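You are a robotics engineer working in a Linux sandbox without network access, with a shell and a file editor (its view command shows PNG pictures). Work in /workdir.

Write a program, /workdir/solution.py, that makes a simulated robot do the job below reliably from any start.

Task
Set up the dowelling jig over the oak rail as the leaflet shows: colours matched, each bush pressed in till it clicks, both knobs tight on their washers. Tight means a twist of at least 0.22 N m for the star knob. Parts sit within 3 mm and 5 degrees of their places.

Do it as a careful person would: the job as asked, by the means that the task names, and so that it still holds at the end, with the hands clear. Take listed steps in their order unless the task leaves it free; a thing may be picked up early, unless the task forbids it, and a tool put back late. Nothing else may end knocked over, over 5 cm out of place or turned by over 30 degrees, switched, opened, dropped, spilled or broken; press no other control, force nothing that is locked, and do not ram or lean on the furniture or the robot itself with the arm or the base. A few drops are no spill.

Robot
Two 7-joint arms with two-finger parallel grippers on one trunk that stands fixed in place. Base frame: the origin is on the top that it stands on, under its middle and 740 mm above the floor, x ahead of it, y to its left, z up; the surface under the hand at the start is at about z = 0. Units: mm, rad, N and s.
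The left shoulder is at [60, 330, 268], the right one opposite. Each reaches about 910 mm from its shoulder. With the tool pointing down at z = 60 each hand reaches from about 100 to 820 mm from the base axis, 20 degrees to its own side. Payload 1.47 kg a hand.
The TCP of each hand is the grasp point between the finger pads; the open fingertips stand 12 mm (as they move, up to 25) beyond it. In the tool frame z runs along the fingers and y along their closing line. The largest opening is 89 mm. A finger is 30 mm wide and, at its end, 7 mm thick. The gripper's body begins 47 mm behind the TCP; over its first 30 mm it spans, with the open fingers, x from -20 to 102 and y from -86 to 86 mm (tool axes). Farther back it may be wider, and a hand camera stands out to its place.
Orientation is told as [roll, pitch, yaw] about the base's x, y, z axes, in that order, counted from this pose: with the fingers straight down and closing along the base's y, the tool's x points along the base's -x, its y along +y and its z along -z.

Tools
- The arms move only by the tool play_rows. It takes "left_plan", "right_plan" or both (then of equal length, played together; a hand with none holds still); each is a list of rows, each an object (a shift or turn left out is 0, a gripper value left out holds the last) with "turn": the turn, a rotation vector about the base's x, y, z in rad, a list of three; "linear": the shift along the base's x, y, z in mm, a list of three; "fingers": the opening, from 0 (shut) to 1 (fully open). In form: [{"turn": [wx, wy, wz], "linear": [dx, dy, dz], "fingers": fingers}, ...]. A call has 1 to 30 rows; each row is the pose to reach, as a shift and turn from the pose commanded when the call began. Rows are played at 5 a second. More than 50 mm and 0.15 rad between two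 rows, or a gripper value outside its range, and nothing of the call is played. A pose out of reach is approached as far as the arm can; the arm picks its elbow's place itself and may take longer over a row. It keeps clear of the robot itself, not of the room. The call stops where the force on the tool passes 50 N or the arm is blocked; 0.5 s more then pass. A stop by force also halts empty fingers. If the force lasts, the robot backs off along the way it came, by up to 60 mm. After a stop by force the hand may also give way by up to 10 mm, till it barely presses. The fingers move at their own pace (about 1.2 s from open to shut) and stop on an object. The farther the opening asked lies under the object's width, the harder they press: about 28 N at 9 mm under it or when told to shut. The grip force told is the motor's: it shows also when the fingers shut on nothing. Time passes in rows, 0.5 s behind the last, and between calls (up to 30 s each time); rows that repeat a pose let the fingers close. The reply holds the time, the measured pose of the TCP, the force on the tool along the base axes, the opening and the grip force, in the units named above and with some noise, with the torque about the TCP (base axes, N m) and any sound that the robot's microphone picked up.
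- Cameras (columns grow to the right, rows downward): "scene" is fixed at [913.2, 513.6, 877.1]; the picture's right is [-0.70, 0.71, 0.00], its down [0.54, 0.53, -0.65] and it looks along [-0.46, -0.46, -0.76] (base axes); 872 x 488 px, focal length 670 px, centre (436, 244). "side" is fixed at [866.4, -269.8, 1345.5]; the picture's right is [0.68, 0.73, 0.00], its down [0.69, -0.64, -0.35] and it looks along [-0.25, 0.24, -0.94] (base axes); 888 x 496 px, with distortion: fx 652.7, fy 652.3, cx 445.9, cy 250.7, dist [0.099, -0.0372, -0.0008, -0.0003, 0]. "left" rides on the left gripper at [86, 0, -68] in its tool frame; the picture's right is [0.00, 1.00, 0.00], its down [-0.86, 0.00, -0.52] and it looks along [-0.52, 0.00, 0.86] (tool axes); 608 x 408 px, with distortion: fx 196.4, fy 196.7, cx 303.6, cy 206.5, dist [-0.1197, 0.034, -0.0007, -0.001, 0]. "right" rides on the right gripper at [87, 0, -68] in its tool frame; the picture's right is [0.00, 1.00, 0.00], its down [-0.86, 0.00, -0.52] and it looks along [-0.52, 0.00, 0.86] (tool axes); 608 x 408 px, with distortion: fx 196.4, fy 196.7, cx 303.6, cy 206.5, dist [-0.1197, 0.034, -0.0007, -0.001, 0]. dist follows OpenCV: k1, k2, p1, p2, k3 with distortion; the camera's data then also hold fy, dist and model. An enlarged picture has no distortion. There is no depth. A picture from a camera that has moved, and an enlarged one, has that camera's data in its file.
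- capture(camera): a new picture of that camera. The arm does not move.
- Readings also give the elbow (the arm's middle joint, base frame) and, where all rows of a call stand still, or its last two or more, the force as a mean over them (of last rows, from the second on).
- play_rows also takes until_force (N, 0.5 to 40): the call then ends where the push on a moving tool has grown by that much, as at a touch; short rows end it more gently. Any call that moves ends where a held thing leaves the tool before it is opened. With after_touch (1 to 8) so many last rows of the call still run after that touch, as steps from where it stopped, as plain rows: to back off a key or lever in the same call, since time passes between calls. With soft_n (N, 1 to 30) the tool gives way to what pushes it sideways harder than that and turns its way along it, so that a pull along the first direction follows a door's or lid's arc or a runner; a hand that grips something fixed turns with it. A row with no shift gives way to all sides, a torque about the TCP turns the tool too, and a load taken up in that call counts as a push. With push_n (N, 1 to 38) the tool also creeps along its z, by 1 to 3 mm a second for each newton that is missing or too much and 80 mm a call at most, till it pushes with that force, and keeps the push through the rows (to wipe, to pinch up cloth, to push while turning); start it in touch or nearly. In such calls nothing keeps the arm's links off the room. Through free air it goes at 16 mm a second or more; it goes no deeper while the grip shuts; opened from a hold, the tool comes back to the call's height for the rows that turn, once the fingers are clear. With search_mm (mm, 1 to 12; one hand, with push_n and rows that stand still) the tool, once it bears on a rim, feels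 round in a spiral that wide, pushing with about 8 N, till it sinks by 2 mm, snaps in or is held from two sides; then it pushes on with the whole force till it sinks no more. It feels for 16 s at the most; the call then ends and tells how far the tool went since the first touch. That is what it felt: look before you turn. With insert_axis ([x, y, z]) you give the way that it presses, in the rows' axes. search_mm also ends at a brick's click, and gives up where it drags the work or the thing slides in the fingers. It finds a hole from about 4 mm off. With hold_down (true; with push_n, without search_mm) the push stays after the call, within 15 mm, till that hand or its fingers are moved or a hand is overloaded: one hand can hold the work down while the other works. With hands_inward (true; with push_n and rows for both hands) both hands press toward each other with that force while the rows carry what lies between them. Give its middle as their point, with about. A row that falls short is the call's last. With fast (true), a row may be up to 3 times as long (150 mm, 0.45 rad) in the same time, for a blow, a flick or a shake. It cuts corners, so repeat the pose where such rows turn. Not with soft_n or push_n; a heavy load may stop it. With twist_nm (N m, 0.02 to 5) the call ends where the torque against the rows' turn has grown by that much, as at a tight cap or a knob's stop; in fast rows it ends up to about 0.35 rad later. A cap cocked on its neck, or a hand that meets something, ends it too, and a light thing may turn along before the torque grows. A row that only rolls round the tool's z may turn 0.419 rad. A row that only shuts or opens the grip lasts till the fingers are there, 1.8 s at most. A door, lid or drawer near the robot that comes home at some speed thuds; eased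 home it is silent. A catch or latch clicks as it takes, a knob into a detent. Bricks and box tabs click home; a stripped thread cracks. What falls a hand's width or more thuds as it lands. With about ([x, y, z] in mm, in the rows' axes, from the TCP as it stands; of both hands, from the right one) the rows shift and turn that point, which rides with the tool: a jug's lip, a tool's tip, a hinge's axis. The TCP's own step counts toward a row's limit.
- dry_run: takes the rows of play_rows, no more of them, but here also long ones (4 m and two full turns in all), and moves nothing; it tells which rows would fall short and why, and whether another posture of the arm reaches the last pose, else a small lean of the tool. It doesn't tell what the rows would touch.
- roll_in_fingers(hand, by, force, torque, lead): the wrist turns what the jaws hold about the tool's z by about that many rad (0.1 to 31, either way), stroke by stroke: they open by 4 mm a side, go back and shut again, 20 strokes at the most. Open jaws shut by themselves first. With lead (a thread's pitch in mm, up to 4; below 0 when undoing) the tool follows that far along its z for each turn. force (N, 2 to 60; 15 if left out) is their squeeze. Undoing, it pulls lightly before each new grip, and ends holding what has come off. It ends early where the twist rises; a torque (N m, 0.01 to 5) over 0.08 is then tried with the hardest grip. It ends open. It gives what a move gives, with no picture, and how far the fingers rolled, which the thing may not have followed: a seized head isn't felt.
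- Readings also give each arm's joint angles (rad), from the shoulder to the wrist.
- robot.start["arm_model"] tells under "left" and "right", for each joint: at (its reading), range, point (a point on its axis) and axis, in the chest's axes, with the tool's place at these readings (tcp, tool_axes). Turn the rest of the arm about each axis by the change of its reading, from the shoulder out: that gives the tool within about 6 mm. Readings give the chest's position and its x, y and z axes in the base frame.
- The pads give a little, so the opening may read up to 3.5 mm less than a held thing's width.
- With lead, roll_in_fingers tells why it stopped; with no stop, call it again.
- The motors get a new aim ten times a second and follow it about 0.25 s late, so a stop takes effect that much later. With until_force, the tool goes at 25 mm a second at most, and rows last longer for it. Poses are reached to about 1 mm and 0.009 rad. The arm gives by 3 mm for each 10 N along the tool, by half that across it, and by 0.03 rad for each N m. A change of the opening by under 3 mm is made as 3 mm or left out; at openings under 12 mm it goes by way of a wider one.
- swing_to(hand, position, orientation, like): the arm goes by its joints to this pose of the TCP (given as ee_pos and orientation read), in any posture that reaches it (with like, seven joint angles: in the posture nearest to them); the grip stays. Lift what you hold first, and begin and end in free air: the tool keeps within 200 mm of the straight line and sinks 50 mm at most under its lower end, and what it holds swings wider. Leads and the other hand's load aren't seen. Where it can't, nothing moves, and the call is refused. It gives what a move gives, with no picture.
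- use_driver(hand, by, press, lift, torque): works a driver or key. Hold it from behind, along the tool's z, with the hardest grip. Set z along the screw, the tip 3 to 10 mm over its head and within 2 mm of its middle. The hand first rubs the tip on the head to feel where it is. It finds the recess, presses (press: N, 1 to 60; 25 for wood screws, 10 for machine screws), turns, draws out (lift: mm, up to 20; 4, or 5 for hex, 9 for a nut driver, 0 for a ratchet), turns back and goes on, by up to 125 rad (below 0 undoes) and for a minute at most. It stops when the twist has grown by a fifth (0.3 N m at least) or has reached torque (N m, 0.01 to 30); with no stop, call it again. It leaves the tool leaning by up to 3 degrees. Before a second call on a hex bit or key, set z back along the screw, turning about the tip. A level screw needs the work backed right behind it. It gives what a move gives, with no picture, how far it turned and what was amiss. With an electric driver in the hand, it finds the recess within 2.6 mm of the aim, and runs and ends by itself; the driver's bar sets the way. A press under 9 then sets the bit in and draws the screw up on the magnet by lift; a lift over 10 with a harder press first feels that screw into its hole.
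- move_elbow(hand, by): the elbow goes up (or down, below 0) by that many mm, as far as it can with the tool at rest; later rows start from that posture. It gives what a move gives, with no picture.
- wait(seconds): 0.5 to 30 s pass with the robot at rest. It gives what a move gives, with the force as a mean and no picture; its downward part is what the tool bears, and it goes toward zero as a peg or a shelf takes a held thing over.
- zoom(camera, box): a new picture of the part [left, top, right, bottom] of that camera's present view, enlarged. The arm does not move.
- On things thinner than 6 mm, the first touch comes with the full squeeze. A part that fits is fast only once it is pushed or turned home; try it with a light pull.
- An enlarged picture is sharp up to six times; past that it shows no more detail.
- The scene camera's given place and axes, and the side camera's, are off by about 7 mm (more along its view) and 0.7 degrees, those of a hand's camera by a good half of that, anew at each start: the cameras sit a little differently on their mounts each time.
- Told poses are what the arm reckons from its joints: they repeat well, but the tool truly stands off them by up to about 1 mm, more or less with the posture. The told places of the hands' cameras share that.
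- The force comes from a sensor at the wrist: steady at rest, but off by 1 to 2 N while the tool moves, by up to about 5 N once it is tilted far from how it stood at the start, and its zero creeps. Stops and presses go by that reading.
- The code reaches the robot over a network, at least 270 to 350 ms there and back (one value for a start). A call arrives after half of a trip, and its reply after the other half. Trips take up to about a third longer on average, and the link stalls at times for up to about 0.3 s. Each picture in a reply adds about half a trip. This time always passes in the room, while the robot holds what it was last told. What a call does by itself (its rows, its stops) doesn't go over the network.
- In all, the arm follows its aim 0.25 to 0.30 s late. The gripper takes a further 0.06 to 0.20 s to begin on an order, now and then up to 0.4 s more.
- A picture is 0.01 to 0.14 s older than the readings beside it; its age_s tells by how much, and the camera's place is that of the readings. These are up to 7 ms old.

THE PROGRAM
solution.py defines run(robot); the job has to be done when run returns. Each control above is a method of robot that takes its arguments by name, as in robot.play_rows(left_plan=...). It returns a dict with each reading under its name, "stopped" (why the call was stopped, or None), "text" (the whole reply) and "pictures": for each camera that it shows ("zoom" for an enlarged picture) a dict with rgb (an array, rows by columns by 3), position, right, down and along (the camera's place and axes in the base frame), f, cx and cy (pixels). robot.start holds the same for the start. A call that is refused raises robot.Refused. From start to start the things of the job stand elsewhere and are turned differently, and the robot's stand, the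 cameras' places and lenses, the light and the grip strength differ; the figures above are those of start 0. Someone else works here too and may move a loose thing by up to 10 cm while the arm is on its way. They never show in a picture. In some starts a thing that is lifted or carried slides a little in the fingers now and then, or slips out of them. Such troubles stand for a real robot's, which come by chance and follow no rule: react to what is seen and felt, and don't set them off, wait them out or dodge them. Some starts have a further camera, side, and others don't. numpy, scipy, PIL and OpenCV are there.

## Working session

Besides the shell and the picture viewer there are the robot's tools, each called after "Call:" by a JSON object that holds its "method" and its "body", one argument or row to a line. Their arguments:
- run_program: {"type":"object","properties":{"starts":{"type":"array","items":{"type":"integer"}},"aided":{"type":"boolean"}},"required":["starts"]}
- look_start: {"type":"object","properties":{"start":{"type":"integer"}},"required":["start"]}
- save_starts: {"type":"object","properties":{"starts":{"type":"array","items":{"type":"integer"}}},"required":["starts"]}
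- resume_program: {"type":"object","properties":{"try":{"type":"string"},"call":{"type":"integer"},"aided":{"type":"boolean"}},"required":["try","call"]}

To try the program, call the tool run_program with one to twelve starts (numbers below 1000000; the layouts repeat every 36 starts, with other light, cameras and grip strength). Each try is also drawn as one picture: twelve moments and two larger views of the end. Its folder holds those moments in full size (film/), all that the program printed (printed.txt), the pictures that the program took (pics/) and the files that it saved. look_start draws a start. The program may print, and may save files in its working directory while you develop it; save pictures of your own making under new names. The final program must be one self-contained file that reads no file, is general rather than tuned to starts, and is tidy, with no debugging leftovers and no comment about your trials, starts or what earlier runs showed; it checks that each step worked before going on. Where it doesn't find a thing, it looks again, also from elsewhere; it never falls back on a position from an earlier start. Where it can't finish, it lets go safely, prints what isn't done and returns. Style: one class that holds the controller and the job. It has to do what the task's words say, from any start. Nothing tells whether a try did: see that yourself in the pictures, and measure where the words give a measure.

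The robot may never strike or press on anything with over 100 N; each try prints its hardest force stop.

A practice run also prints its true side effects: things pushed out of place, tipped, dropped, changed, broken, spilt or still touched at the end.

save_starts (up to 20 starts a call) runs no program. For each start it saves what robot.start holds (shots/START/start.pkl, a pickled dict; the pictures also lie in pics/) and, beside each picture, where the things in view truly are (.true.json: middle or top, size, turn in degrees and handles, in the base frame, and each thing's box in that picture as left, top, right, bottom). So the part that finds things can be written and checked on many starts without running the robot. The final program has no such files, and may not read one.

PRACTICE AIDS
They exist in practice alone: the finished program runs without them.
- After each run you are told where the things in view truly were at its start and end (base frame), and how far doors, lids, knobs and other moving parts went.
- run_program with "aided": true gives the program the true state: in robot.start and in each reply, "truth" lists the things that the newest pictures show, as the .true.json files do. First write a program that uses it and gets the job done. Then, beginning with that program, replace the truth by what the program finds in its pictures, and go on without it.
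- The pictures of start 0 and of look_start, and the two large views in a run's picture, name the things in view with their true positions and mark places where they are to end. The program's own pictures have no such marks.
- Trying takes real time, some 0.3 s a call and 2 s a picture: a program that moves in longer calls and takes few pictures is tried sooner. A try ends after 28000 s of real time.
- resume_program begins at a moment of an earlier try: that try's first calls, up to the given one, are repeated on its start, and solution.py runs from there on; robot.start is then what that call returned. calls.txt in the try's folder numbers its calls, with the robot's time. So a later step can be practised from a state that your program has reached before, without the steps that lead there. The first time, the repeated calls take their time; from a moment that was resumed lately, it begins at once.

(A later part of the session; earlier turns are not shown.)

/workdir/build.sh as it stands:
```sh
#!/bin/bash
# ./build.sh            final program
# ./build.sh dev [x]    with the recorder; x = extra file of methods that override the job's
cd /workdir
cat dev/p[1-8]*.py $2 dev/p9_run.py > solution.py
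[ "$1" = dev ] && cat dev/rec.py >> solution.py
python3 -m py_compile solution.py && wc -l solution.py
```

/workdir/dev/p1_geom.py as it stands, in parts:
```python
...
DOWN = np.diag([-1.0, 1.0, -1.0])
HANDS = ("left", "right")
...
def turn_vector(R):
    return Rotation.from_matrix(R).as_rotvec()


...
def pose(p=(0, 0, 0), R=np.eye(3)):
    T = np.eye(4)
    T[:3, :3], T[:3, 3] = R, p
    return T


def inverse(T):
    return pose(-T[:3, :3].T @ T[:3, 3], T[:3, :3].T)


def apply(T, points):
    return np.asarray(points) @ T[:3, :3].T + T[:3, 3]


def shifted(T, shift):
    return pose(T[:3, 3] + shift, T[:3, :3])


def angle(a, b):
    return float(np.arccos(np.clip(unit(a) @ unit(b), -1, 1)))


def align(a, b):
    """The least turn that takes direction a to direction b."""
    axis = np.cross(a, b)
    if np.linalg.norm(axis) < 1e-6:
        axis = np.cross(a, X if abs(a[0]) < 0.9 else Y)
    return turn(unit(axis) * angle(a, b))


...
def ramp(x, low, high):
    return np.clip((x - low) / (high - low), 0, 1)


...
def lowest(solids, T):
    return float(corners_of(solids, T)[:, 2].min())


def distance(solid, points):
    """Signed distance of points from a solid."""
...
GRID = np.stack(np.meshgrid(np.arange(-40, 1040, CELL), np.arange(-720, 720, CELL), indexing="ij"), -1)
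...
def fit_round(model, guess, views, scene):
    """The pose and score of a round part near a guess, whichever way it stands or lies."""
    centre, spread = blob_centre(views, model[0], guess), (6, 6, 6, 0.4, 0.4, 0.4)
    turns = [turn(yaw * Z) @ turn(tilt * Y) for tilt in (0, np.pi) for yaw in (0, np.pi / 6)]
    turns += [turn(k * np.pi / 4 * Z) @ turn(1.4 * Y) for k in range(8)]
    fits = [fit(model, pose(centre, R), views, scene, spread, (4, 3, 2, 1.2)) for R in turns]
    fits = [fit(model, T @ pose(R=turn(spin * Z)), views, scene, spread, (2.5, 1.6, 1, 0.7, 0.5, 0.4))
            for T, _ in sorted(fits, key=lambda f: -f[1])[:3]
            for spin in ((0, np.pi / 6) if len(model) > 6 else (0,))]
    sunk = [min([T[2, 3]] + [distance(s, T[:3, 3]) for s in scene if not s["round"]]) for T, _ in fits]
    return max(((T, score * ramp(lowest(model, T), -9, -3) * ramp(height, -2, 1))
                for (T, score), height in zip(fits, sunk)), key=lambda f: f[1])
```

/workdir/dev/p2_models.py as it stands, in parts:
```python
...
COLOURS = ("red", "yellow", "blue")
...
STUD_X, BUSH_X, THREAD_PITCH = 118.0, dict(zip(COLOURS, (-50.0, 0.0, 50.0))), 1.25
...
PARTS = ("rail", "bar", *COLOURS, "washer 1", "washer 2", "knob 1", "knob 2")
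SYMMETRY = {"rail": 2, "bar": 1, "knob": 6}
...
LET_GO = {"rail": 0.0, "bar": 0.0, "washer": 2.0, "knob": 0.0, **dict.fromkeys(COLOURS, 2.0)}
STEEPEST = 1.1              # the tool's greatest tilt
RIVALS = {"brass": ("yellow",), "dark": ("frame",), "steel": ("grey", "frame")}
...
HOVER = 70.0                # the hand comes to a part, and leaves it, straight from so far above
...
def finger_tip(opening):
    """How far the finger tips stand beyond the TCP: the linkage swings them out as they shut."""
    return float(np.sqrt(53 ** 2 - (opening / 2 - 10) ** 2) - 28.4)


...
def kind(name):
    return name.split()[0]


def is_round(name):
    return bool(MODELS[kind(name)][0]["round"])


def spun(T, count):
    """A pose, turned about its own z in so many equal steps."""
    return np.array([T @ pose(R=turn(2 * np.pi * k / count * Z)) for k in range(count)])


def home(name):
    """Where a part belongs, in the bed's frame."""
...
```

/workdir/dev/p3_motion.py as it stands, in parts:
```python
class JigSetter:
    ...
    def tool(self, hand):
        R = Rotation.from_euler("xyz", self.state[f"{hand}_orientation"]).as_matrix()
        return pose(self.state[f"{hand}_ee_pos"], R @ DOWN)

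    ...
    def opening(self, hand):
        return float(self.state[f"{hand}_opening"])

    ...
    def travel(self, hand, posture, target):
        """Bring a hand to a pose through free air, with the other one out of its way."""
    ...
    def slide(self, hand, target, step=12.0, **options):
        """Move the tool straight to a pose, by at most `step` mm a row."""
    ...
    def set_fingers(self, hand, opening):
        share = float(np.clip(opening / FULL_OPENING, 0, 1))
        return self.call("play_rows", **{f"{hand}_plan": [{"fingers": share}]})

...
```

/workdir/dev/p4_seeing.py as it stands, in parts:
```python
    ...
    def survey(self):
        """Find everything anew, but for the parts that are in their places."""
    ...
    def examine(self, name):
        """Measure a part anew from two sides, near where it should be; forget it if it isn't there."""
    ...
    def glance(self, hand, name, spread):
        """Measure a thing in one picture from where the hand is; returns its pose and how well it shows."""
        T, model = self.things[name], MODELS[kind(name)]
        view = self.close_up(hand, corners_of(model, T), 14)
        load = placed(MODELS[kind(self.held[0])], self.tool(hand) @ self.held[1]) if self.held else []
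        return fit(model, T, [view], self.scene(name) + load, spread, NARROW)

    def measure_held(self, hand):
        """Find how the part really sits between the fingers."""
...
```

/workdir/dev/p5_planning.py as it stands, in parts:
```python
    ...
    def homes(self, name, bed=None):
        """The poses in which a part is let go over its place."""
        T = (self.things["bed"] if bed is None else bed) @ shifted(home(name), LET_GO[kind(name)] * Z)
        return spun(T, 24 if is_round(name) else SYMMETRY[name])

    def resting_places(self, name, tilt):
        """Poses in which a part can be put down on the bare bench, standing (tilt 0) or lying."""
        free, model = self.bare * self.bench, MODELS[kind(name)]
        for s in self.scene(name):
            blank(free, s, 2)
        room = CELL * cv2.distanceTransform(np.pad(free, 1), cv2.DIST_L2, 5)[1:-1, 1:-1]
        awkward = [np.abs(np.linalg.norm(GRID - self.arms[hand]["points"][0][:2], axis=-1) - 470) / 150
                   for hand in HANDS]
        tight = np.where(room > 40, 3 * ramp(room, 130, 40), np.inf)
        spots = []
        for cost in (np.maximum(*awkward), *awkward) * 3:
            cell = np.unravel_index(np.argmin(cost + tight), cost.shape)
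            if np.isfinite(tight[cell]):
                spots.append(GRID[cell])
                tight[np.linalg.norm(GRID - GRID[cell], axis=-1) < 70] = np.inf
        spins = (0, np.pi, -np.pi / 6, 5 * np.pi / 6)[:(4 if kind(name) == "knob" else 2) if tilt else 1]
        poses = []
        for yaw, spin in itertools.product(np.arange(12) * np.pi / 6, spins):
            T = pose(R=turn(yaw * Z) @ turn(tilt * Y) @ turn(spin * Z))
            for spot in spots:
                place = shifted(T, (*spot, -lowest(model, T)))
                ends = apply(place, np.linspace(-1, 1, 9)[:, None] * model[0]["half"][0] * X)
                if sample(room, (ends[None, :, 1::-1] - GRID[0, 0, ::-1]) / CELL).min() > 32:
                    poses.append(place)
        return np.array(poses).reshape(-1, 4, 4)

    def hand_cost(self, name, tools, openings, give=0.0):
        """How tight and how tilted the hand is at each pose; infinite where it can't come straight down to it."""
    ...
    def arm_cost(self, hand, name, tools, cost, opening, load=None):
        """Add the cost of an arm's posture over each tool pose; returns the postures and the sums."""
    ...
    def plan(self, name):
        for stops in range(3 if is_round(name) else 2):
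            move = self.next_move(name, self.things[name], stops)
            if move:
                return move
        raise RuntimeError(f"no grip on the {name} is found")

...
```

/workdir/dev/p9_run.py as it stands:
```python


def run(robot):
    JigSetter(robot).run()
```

```bash
cd /workdir; python3 - <<'E'
p='/workdir/dev/p1_geom.py'; s=open(p).read()
a=s.index("    sunk = [min("); b=s.index("\n",s.index("for (T, score), height in zip(fits, sunk)"))
s=s[:a]+'''    heights = [min(distance(s, T[None, :3, 3])[0] for s in scene if not s["round"]) for T, _ in fits]
    T, score = max(((T, score * ramp(lowest(model, T), -9, -3) * ramp(height, -2, 1))
                    for (T, score), height in zip(fits, heights)), key=lambda f: f[1])
    return shifted(T, max(-lowest(model, T), 0) * Z), score'''+s[b:]
open(p,'w').write(s)
p='/workdir/dev/p5_planning.py'; s=open(p).read()
s=s.replace("3 * ramp(room, 130, 40), np.inf)","3 * ramp(room, 130, 40) + 2 * ramp(GRID[..., 0], 260, 60), np.inf)")
open(p,'w').write(s)
p='/workdir/dev/p2_models.py'; s=open(p).read()
s=s.replace("STEEPEST =",'''ENTRY = {"rail": 7.5, "bar": 30.0, "washer": 18.0, "knob": 12.0, **dict.fromkeys(COLOURS, 11.0)}
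STEEPEST =''')
open(p,'w').write(s)
E
cat > dev/p6_job.py <<'E'

    # ------------------------------------------------------------ handling

    def settle(self, hand, target):
        """Slide to a pose and make up for what the arm falls short of it."""
        self.slide(hand, target)
        if np.linalg.norm(self.tool(hand)[:3, 3] - target[:3, 3]) > 0.3:
            self.slide(hand, target)

    def lower(self, hand, target, force):
        """Go down to a pose till something bears the hand up; returns how far above the pose that is."""
        self.slide(hand, target, 5, until_force=force)
        return float(self.tool(hand)[2, 3] - target[2, 3])

    def check_grip(self, hand, width):
        if not -5 < self.opening(hand) - width < 3:
            raise RuntimeError(f"the {self.held[0]} isn't in the fingers")

    def pick(self, name, move):
        """Take a part and lift it; tells whether it still lay where the move was planned for."""
        hand, grip, before = move["hand"], move["grip"], self.things[name]
        self.set_fingers(hand, move["width"] + move["gap"])
        self.travel(hand, move["posture"], shifted(move["part"] @ grip, HOVER * Z))
        T, score = self.glance(hand, name, (4, 4, 1.2, 0.03, 0.03, 0.1))
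        if score < 0.5 or np.linalg.norm(T[:3, 3] - before[:3, 3]) > 5:
            return False
        target = T @ inverse(before) @ move["part"] @ grip
        self.settle(hand, shifted(target, 0.6 * HOVER * Z))
        short = self.lower(hand, target, 6)
        if short > 3.5:
            raise RuntimeError(f"the fingers meet something over the {name}")
        if short > 1:
            self.slide(hand, shifted(self.tool(hand), 0.7 * Z))
        self.set_fingers(hand, 0)
        self.held = name, inverse(self.tool(hand)) @ target @ inverse(grip)
        self.check_grip(hand, move["width"])
        del self.things[name]
        self.slide(hand, shifted(self.tool(hand), HOVER * Z), 8)
        self.check_grip(hand, move["width"])
        self.measure_held(hand)
        return True

    def carry(self, hand, goals, width):
        """Bring the held part over the handiest of the goals and return that one, or None."""
        name, grip = self.held[0], inverse(self.held[1])
        tools = goals @ grip
        Q, cost = self.arm_cost(hand, name, tools, self.hand_cost(name, tools, (width, width + 7), 3), width, self.held)
        if not np.isfinite(cost).any():
            return None
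        self.travel(hand, Q[cost.argmin()], shifted(tools[cost.argmin()], HOVER * Z))
        self.check_grip(hand, width)
        self.measure_held(hand)
        return goals[cost.argmin()]

    def release(self, hand, width):
        name, T = self.held[0], self.tool(hand) @ self.held[1]
        self.set_fingers(hand, width + 7)
        self.things[name], self.held = T, None
        self.slide(hand, shifted(self.tool(hand), HOVER * Z), 10)

    def put_down(self, hand, goal, width):
        """Set the held part down where it is over the goal, till it just rests."""
        target = goal @ inverse(self.held[1])
        self.slide(hand, shifted(target, 14 * Z), until_force=10)
        self.lower(hand, shifted(target, -3 * Z), 3)
        self.release(hand, width)

    def seat(self, hand, name, goal):
        """Where the held part belongs, measured from here, and turned about its axis like the goal."""
        base = "bar" if name in COLOURS else "bed"
        T, score = self.glance(hand, base, (3, 3, 1, 0.004, 0.004, 0.01))
        if score < 0.4 or np.linalg.norm(T[:3, 3] - self.things[base][:3, 3]) > 5:
            raise RuntimeError(f"the {base} isn't where it was")
        seat = (T @ inverse(home(base)) if base == "bar" else T) @ home(name)
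        if is_round(name):
            return pose(seat[:3, 3], align(goal[:3, 2], Z) @ goal[:3, :3])
        return max(spun(seat, SYMMETRY[name]), key=lambda S: S[:3, 0] @ goal[:3, 0])

    def insert(self, hand, goal, width):
        """Put the held part into its place from above."""
        name = self.held[0]
        entry = ENTRY[kind(name)]
        goal = self.seat(hand, name, goal)
        self.slide(hand, shifted(goal, (entry + 15) * Z) @ inverse(self.held[1]), until_force=10)
        self.measure_held(hand)
        goal = self.seat(hand, name, goal)
        target = goal @ inverse(self.held[1])
        self.settle(hand, shifted(target, (entry + 4) * Z))
        short = self.lower(hand, shifted(target, (LET_GO[kind(name)] - 1) * Z), 6) + LET_GO[kind(name)] - 1
        return short

    def press(self, name):
        """Push a bush home with the shut finger tips."""
        top = self.things[name][:3, 3] + 6 * Z
        tools = spun(pose(top + finger_tip(0) * Z, DOWN), 24)
        cost = self.hand_cost(name, tools, (0,))
        options = [(*self.arm_cost(hand, name, tools, cost + (hand != self.active), 0), hand) for hand in HANDS]
        Q, cost, hand = min(options, key=lambda option: option[1].min())
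        if not np.isfinite(cost.min()):
            raise RuntimeError(f"no hand gets over the {name} bush")
        target = tools[cost.argmin()]
        self.set_fingers(hand, 0)
        self.travel(hand, Q[cost.argmin()], shifted(target, HOVER * Z))
        self.settle(hand, shifted(target, 8 * Z))
        self.lower(hand, shifted(target, -12 * Z), 3)
        for force in (8, 8, 8, 8, 8):
            self.slide(hand, shifted(self.tool(hand), -6 * Z), 1, until_force=force)
        self.slide(hand, shifted(target, HOVER * Z))
        self.set_fingers(hand, 40)

    def screw(self, hand):
        for _ in range(4):
            reply = self.call("roll_in_fingers", hand=hand, by=31, force=20, torque=0.35, lead=THREAD_PITCH)
            if reply["stopped"]:
                break

    def install(self, name):
        for _ in range(5):
            move = self.plan(name)
            hand, width = move["hand"], move["width"]
            if not self.pick(name, move):
                self.examine(name)
                continue
            goal = self.carry(hand, self.homes(name) if move["final"] else move["goal"][None], width)
            if goal is None:
                raise RuntimeError("no way to put it")
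            if not move["final"]:
                self.put_down(hand, goal, width)
                self.examine(name)
                continue
            self.insert(hand, goal, width)
            if kind(name) == "knob":
                self.screw(hand)
            self.release(hand, width)
            self.examine(name)
            if name in COLOURS:
                self.press(name)
                self.examine(name)
            self.done.append(name)
            return

    def run(self):
        self.survey()
        for name in PARTS:
            self.install(name)
E
cat > dev/rec.py <<'E'


# ---- development recorder ----
import pickle as _pickle, time as _time, traceback as _tb
np.set_printoptions(precision=2, suppress=True, linewidth=200)
_out = open('out.txt', 'w', buffering=1)
_N = {'grey jig bed':'bed','oak rail':'rail','guide bar':'bar','thick washer':'washer','red drill bush':'red','yellow drill bush':'yellow','blue drill bush':'blue','star knob':'knob','dowelling jig leaflet':'leaflet','bush board':'board','guide bar board':'tray'}
_C = {'bed':33,'board':11,'tray':8.5,'leaflet':133,'knob':-8.1,'red':-5.5,'yellow':-5.5,'blue':-5.5}
class _Rec:
    def __init__(self, robot):
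        self._r = robot; self.Refused = robot.Refused; self.start = robot.start; self.log = [('start', {}, self._strip(robot.start))]; self.snaps = []; self.truth = []
    @staticmethod
    def _strip(r):
        r = dict(r); r['pictures'] = {k: {a: b for a, b in p.items() if a != 'rgb'} for k, p in r.get('pictures', {}).items()}
        return r
    def __getattr__(self, name):
        def call(**k):
            try:
                r = getattr(self._r, name)(**k)
            except self.Refused as e:
                self.log.append((name, k, {'refused': str(e)})); self.say('REFUSED', name, e); raise
            self.log.append((name, k, self._strip(r)))
            if r.get('pictures') and r.get('truth'): self.truth = r['truth']
            extra = [l for l in r['text'].splitlines() if not l.startswith(('left_', 'right_', 'chest', 'time_s', 'truth'))]
            h = k.get('hand') or ('left' if 'left_plan' in k else 'right')
            if name != 'zoom' and (r.get('stopped') or name == 'roll_in_fingers' or 'sound' in r['text'] or 'push_n' in k):
                self.say('   .', name, np.array(r[h + '_ee_pos']), 'F', np.array(r[h + '_force']), 'Tz', r[h + '_wrist_torque'][2], 'o', r[h + '_opening'], ' / '.join(extra)[:330])
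            if len(self.log) % 25 == 0: self.save()
            return r
        return call
    def say(self, *a):
        t = next((r['time_s'] for n, k, r in self.log[::-1] if 'time_s' in r), 0)
        print('%d %.0fs' % (len(self.log) - 1, t), *a, file=_out)
    def save(self):
        _pickle.dump(self.log, open('log.pkl', 'wb')); _pickle.dump(self.snaps, open('snaps.pkl', 'wb'))
def _err(rec, name, T):
    c = apply(T, _C.get(kind(name), 0) * Z)
    t = min((t for t in rec.truth if _N.get(t['name']) == kind(name)), key=lambda t: np.linalg.norm(np.array(t['centre']) - c), default=None)
    s = '%s t%.0f' % (T[:3, 3].round(1), np.degrees(angle(T[:3, 2], Z)))
    return s if t is None else s + ' err%s t%.0f' % ((c - t['centre']).round(1), t.get('tilt') or 0)
_last = {}
def _wrap(method):
    inner = getattr(JigSetter, method)
    def outer(self, *a, **k):
        rec, t0, i0 = self.robot, _time.process_time(), len(self.robot.log)
        rec.snaps.append(dict(method=method, i=i0, args=a, things=dict(self.things), held=self.held, done=list(self.done), mount=dict(self.mount), active=self.active, bare=self.bare, bench=self.bench))
        try: r = inner(self, *a, **k)
        except RuntimeError as e:
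            if getattr(e, 'told', 0) == 0: rec.say('!!', method, e); e.told = 1
            raise
        if method == 'survey': rec.say('survey', ' '.join('%s(%.0f,%.0f,%.0f t%.0f)' % (n, *T[:3, 3], np.degrees(angle(T[:3, 2], Z))) for n, T in self.things.items()))
        elif method == 'plan': rec.say('PLAN', a[0], r['hand'], 'home' if r['final'] else (r['goal'][:3, 3].round(), round(np.degrees(angle(r['goal'][:3, 2], Z)))), 'c%.1f' % r['cost'], inverse(r['grip'])[:3, 3].round(1), r['gap'], 'tilts %.0f %.0f' % tuple(np.degrees(np.arcsin((r[n] @ r['grip'])[2, 0])) for n in ('part', 'goal')), 'cpu %.1f' % (_time.process_time() - t0))
        elif method == 'glance': rec.say(' glance', a[1], 's%.2f' % r[1], 'd', r[0][:3, 3] - self.things[a[1]][:3, 3], (turn_vector(r[0][:3, :3] @ self.things[a[1]][:3, :3].T) * 1e3).round())
        elif method == 'measure_held': G, G0 = self.held[1], rec.snaps[-1]['held'][1]; rec.say(' held s%.2f' % _last['score'], G[:3, 3], 'd', G[:3, 3] - G0[:3, 3], (turn_vector(G[:3, :3] @ G0[:3, :3].T) * 1e3).round(), 'o', self.opening(a[0]), 'Fz', self.force(a[0])[2])
        elif method == 'examine': rec.say(' examine', a[0], _err(rec, a[0], self.things[a[0]]), 'rel', (inverse(self.things['bed'] @ home(a[0])) @ self.things[a[0]])[:3, 3].round(1))
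        elif method == 'lower': rec.say(' lower %.1f' % r, 'F', self.force(a[0]))
        elif method == 'route':
            if len(r) > 1: rec.say(' route', len(r))
        elif method != 'travel': rec.say(method, *[x for x in a if isinstance(x, str)], '' if r is None else r if np.isscalar(r) else '..')
        return r
    setattr(JigSetter, method, outer)
for _m in ('survey plan glance measure_held examine lower route travel insert press screw pick install let_go finish').split():
    if hasattr(JigSetter, _m): _wrap(_m)
_fit = fit
def fit(*a, **k):
    r = _fit(*a, **k); _last['score'] = r[1]; return r
_inner_run = run
def run(robot):
    rec = _Rec(robot)
    try:
        _inner_run(rec)
    except Exception:
        rec.say(_tb.format_exc()); print('CRASH', _tb.format_exc().splitlines()[-1])
    finally:
        rec.save(); rec.say('END cpu %.0f' % _time.process_time())
E
./build.sh dev
```

```text
1537 solution.py
```

Call:
{"method": "run_program", "body": {
  "starts": [15,20],
  "aided": true
}}

```text
start 15: the program ran to its end; ended at 171 s after 103 calls; force stops 0; side effects: dj bar is still touched; picture: runs/009_start15/film.png
truly, at the start (base frame, mm): grey jig bed middle [272.0, 173.0, 33.0], turned 12.0 degrees; oak rail middle [257.0, 424.0, 21.0], turned -98.0 degrees; guide bar middle [336.0, 443.0, 23.0], turned -98.0 degrees; thick washer middle [297.0, -125.0, 20.0], turned -90.0 degrees; thick washer middle [297.0, -215.0, 20.0], turned -90.0 degrees; red drill bush middle [199.0, -193.0, 12.0], turned -1.0 degrees; yellow drill bush middle [215.0, -256.0, 21.0], turned 13.0 degrees; blue drill bush middle [346.0, -169.0, 21.0], turned -83.0 degrees; star knob middle [389.0, -114.0, 24.0], turned -145.0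 degrees; star knob middle [378.0, -260.0, 24.0], turned -13.0 degrees; dowelling jig leaflet middle [543.0, 107.0, 133.0], turned -88.0 degrees; bush board middle [300.0, -170.0, 11.0], turned -90.0 degrees; guide bar board middle [301.0, 448.0, 9.0], turned -98.0 degrees
truly, at the end (base frame, mm): grey jig bed middle [272.0, 173.0, 33.0], turned 12.0 degrees; oak rail middle [272.0, 173.0, 24.0], turned -168.0 degrees; guide bar middle [272.0, 173.0, 112.0], turned 12.0 degrees; thick washer middle [297.0, -125.0, 20.0], turned -90.0 degrees; thick washer middle [297.0, -215.0, 20.0], turned -90.0 degrees; red drill bush middle [199.0, -193.0, 12.0], turned -1.0 degrees; yellow drill bush middle [215.0, -256.0, 21.0], turned 13.0 degrees; blue drill bush middle [346.0, -169.0, 21.0], turned -83.0 degrees; star knob middle [389.0, -114.0, 24.0], turned -145.0 degrees; star knob middle [378.0, -260.0, 24.0], turned -13.0 degrees; dowelling jig leaflet middle [543.0, 107.0, 133.0], turned -88.0 degrees; guide bar board middle [301.0, 448.0, 9.0], turned -98.0 degrees; bush board middle [300.0, -170.0, 11.0], turned -90.0 degrees
CRASH RuntimeError: the bed isn't where it was

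start 20: the program ran to its end; ended at 174 s after 105 calls; force stops 0; side effects: dj bar is still touched; picture: runs/009_start20/film.png
truly, at the start (base frame, mm): grey jig bed middle [311.0, -167.0, 33.0], turned 173.0 degrees; oak rail middle [123.0, 39.0, 21.0], turned -38.0 degrees; guide bar middle [146.0, 117.0, 23.0], turned -38.0 degrees; thick washer middle [511.0, -303.0, 20.0], turned -45.0 degrees; thick washer middle [574.0, -366.0, 20.0], turned -45.0 degrees; red drill bush middle [502.0, -375.0, 23.0], turned -45.0 degrees; yellow drill bush middle [535.0, -445.0, 21.0], turned 75.0 degrees; blue drill bush middle [431.0, -365.0, 12.0], turned -50.0 degrees; star knob middle [588.0, -296.0, 24.0], turned 98.0 degrees; star knob middle [663.0, -341.0, 24.0], turned 175.0 degrees; dowelling jig leaflet middle [532.0, 27.0, 133.0], turned -35.0 degrees; bush board middle [544.0, -332.0, 11.0], turned -45.0 degrees
truly, at the end (base frame, mm): grey jig bed middle [311.0, -167.0, 33.0], turned 173.0 degrees; oak rail middle [311.0, -167.0, 24.0], turned -7.0 degrees; guide bar middle [311.0, -167.0, 112.0], turned 173.0 degrees; thick washer middle [511.0, -303.0, 20.0], turned -45.0 degrees; thick washer middle [574.0, -366.0, 20.0], turned -45.0 degrees; red drill bush middle [502.0, -375.0, 23.0], turned -45.0 degrees; yellow drill bush middle [535.0, -445.0, 21.0], turned 75.0 degrees; blue drill bush middle [431.0, -365.0, 12.0], turned -50.0 degrees; star knob middle [588.0, -296.0, 24.0], turned 98.0 degrees; star knob middle [663.0, -341.0, 24.0], turned 175.0 degrees; dowelling jig leaflet middle [532.0, 27.0, 133.0], turned -35.0 degrees; bush board middle [544.0, -332.0, 11.0], turned -45.0 degrees; guide bar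 board middle [124.0, 89.0, 9.0], turned -38.0 degrees
CRASH RuntimeError: the bed isn't where it was
```

```bash
cd /workdir && ls && wc -l dev/*.py
```

```text
__pycache__
build.sh
dev
m.png
m0.png
m1.png
m2.png
mont.py
pics
runs
shots
solution.py
start0
summ.py
    26 dev/carve.py
    52 dev/exp1.py
    44 dev/fingerfit.py
    60 dev/meas1.py
    35 dev/meas2.py
    27 dev/meas3.py
    59 dev/off.py
    25 dev/ov1.py
   481 dev/p1_geom.py
   147 dev/p2_models.py
   313 dev/p3_motion.py
   254 dev/p4_seeing.py
   118 dev/p5_planning.py
   145 dev/p6_job.py
     4 dev/p9_run.py
    75 dev/rec.py
    18 dev/t_kin.py
    42 dev/util.py
     4 dev/x_survey.py
  1929 total
```

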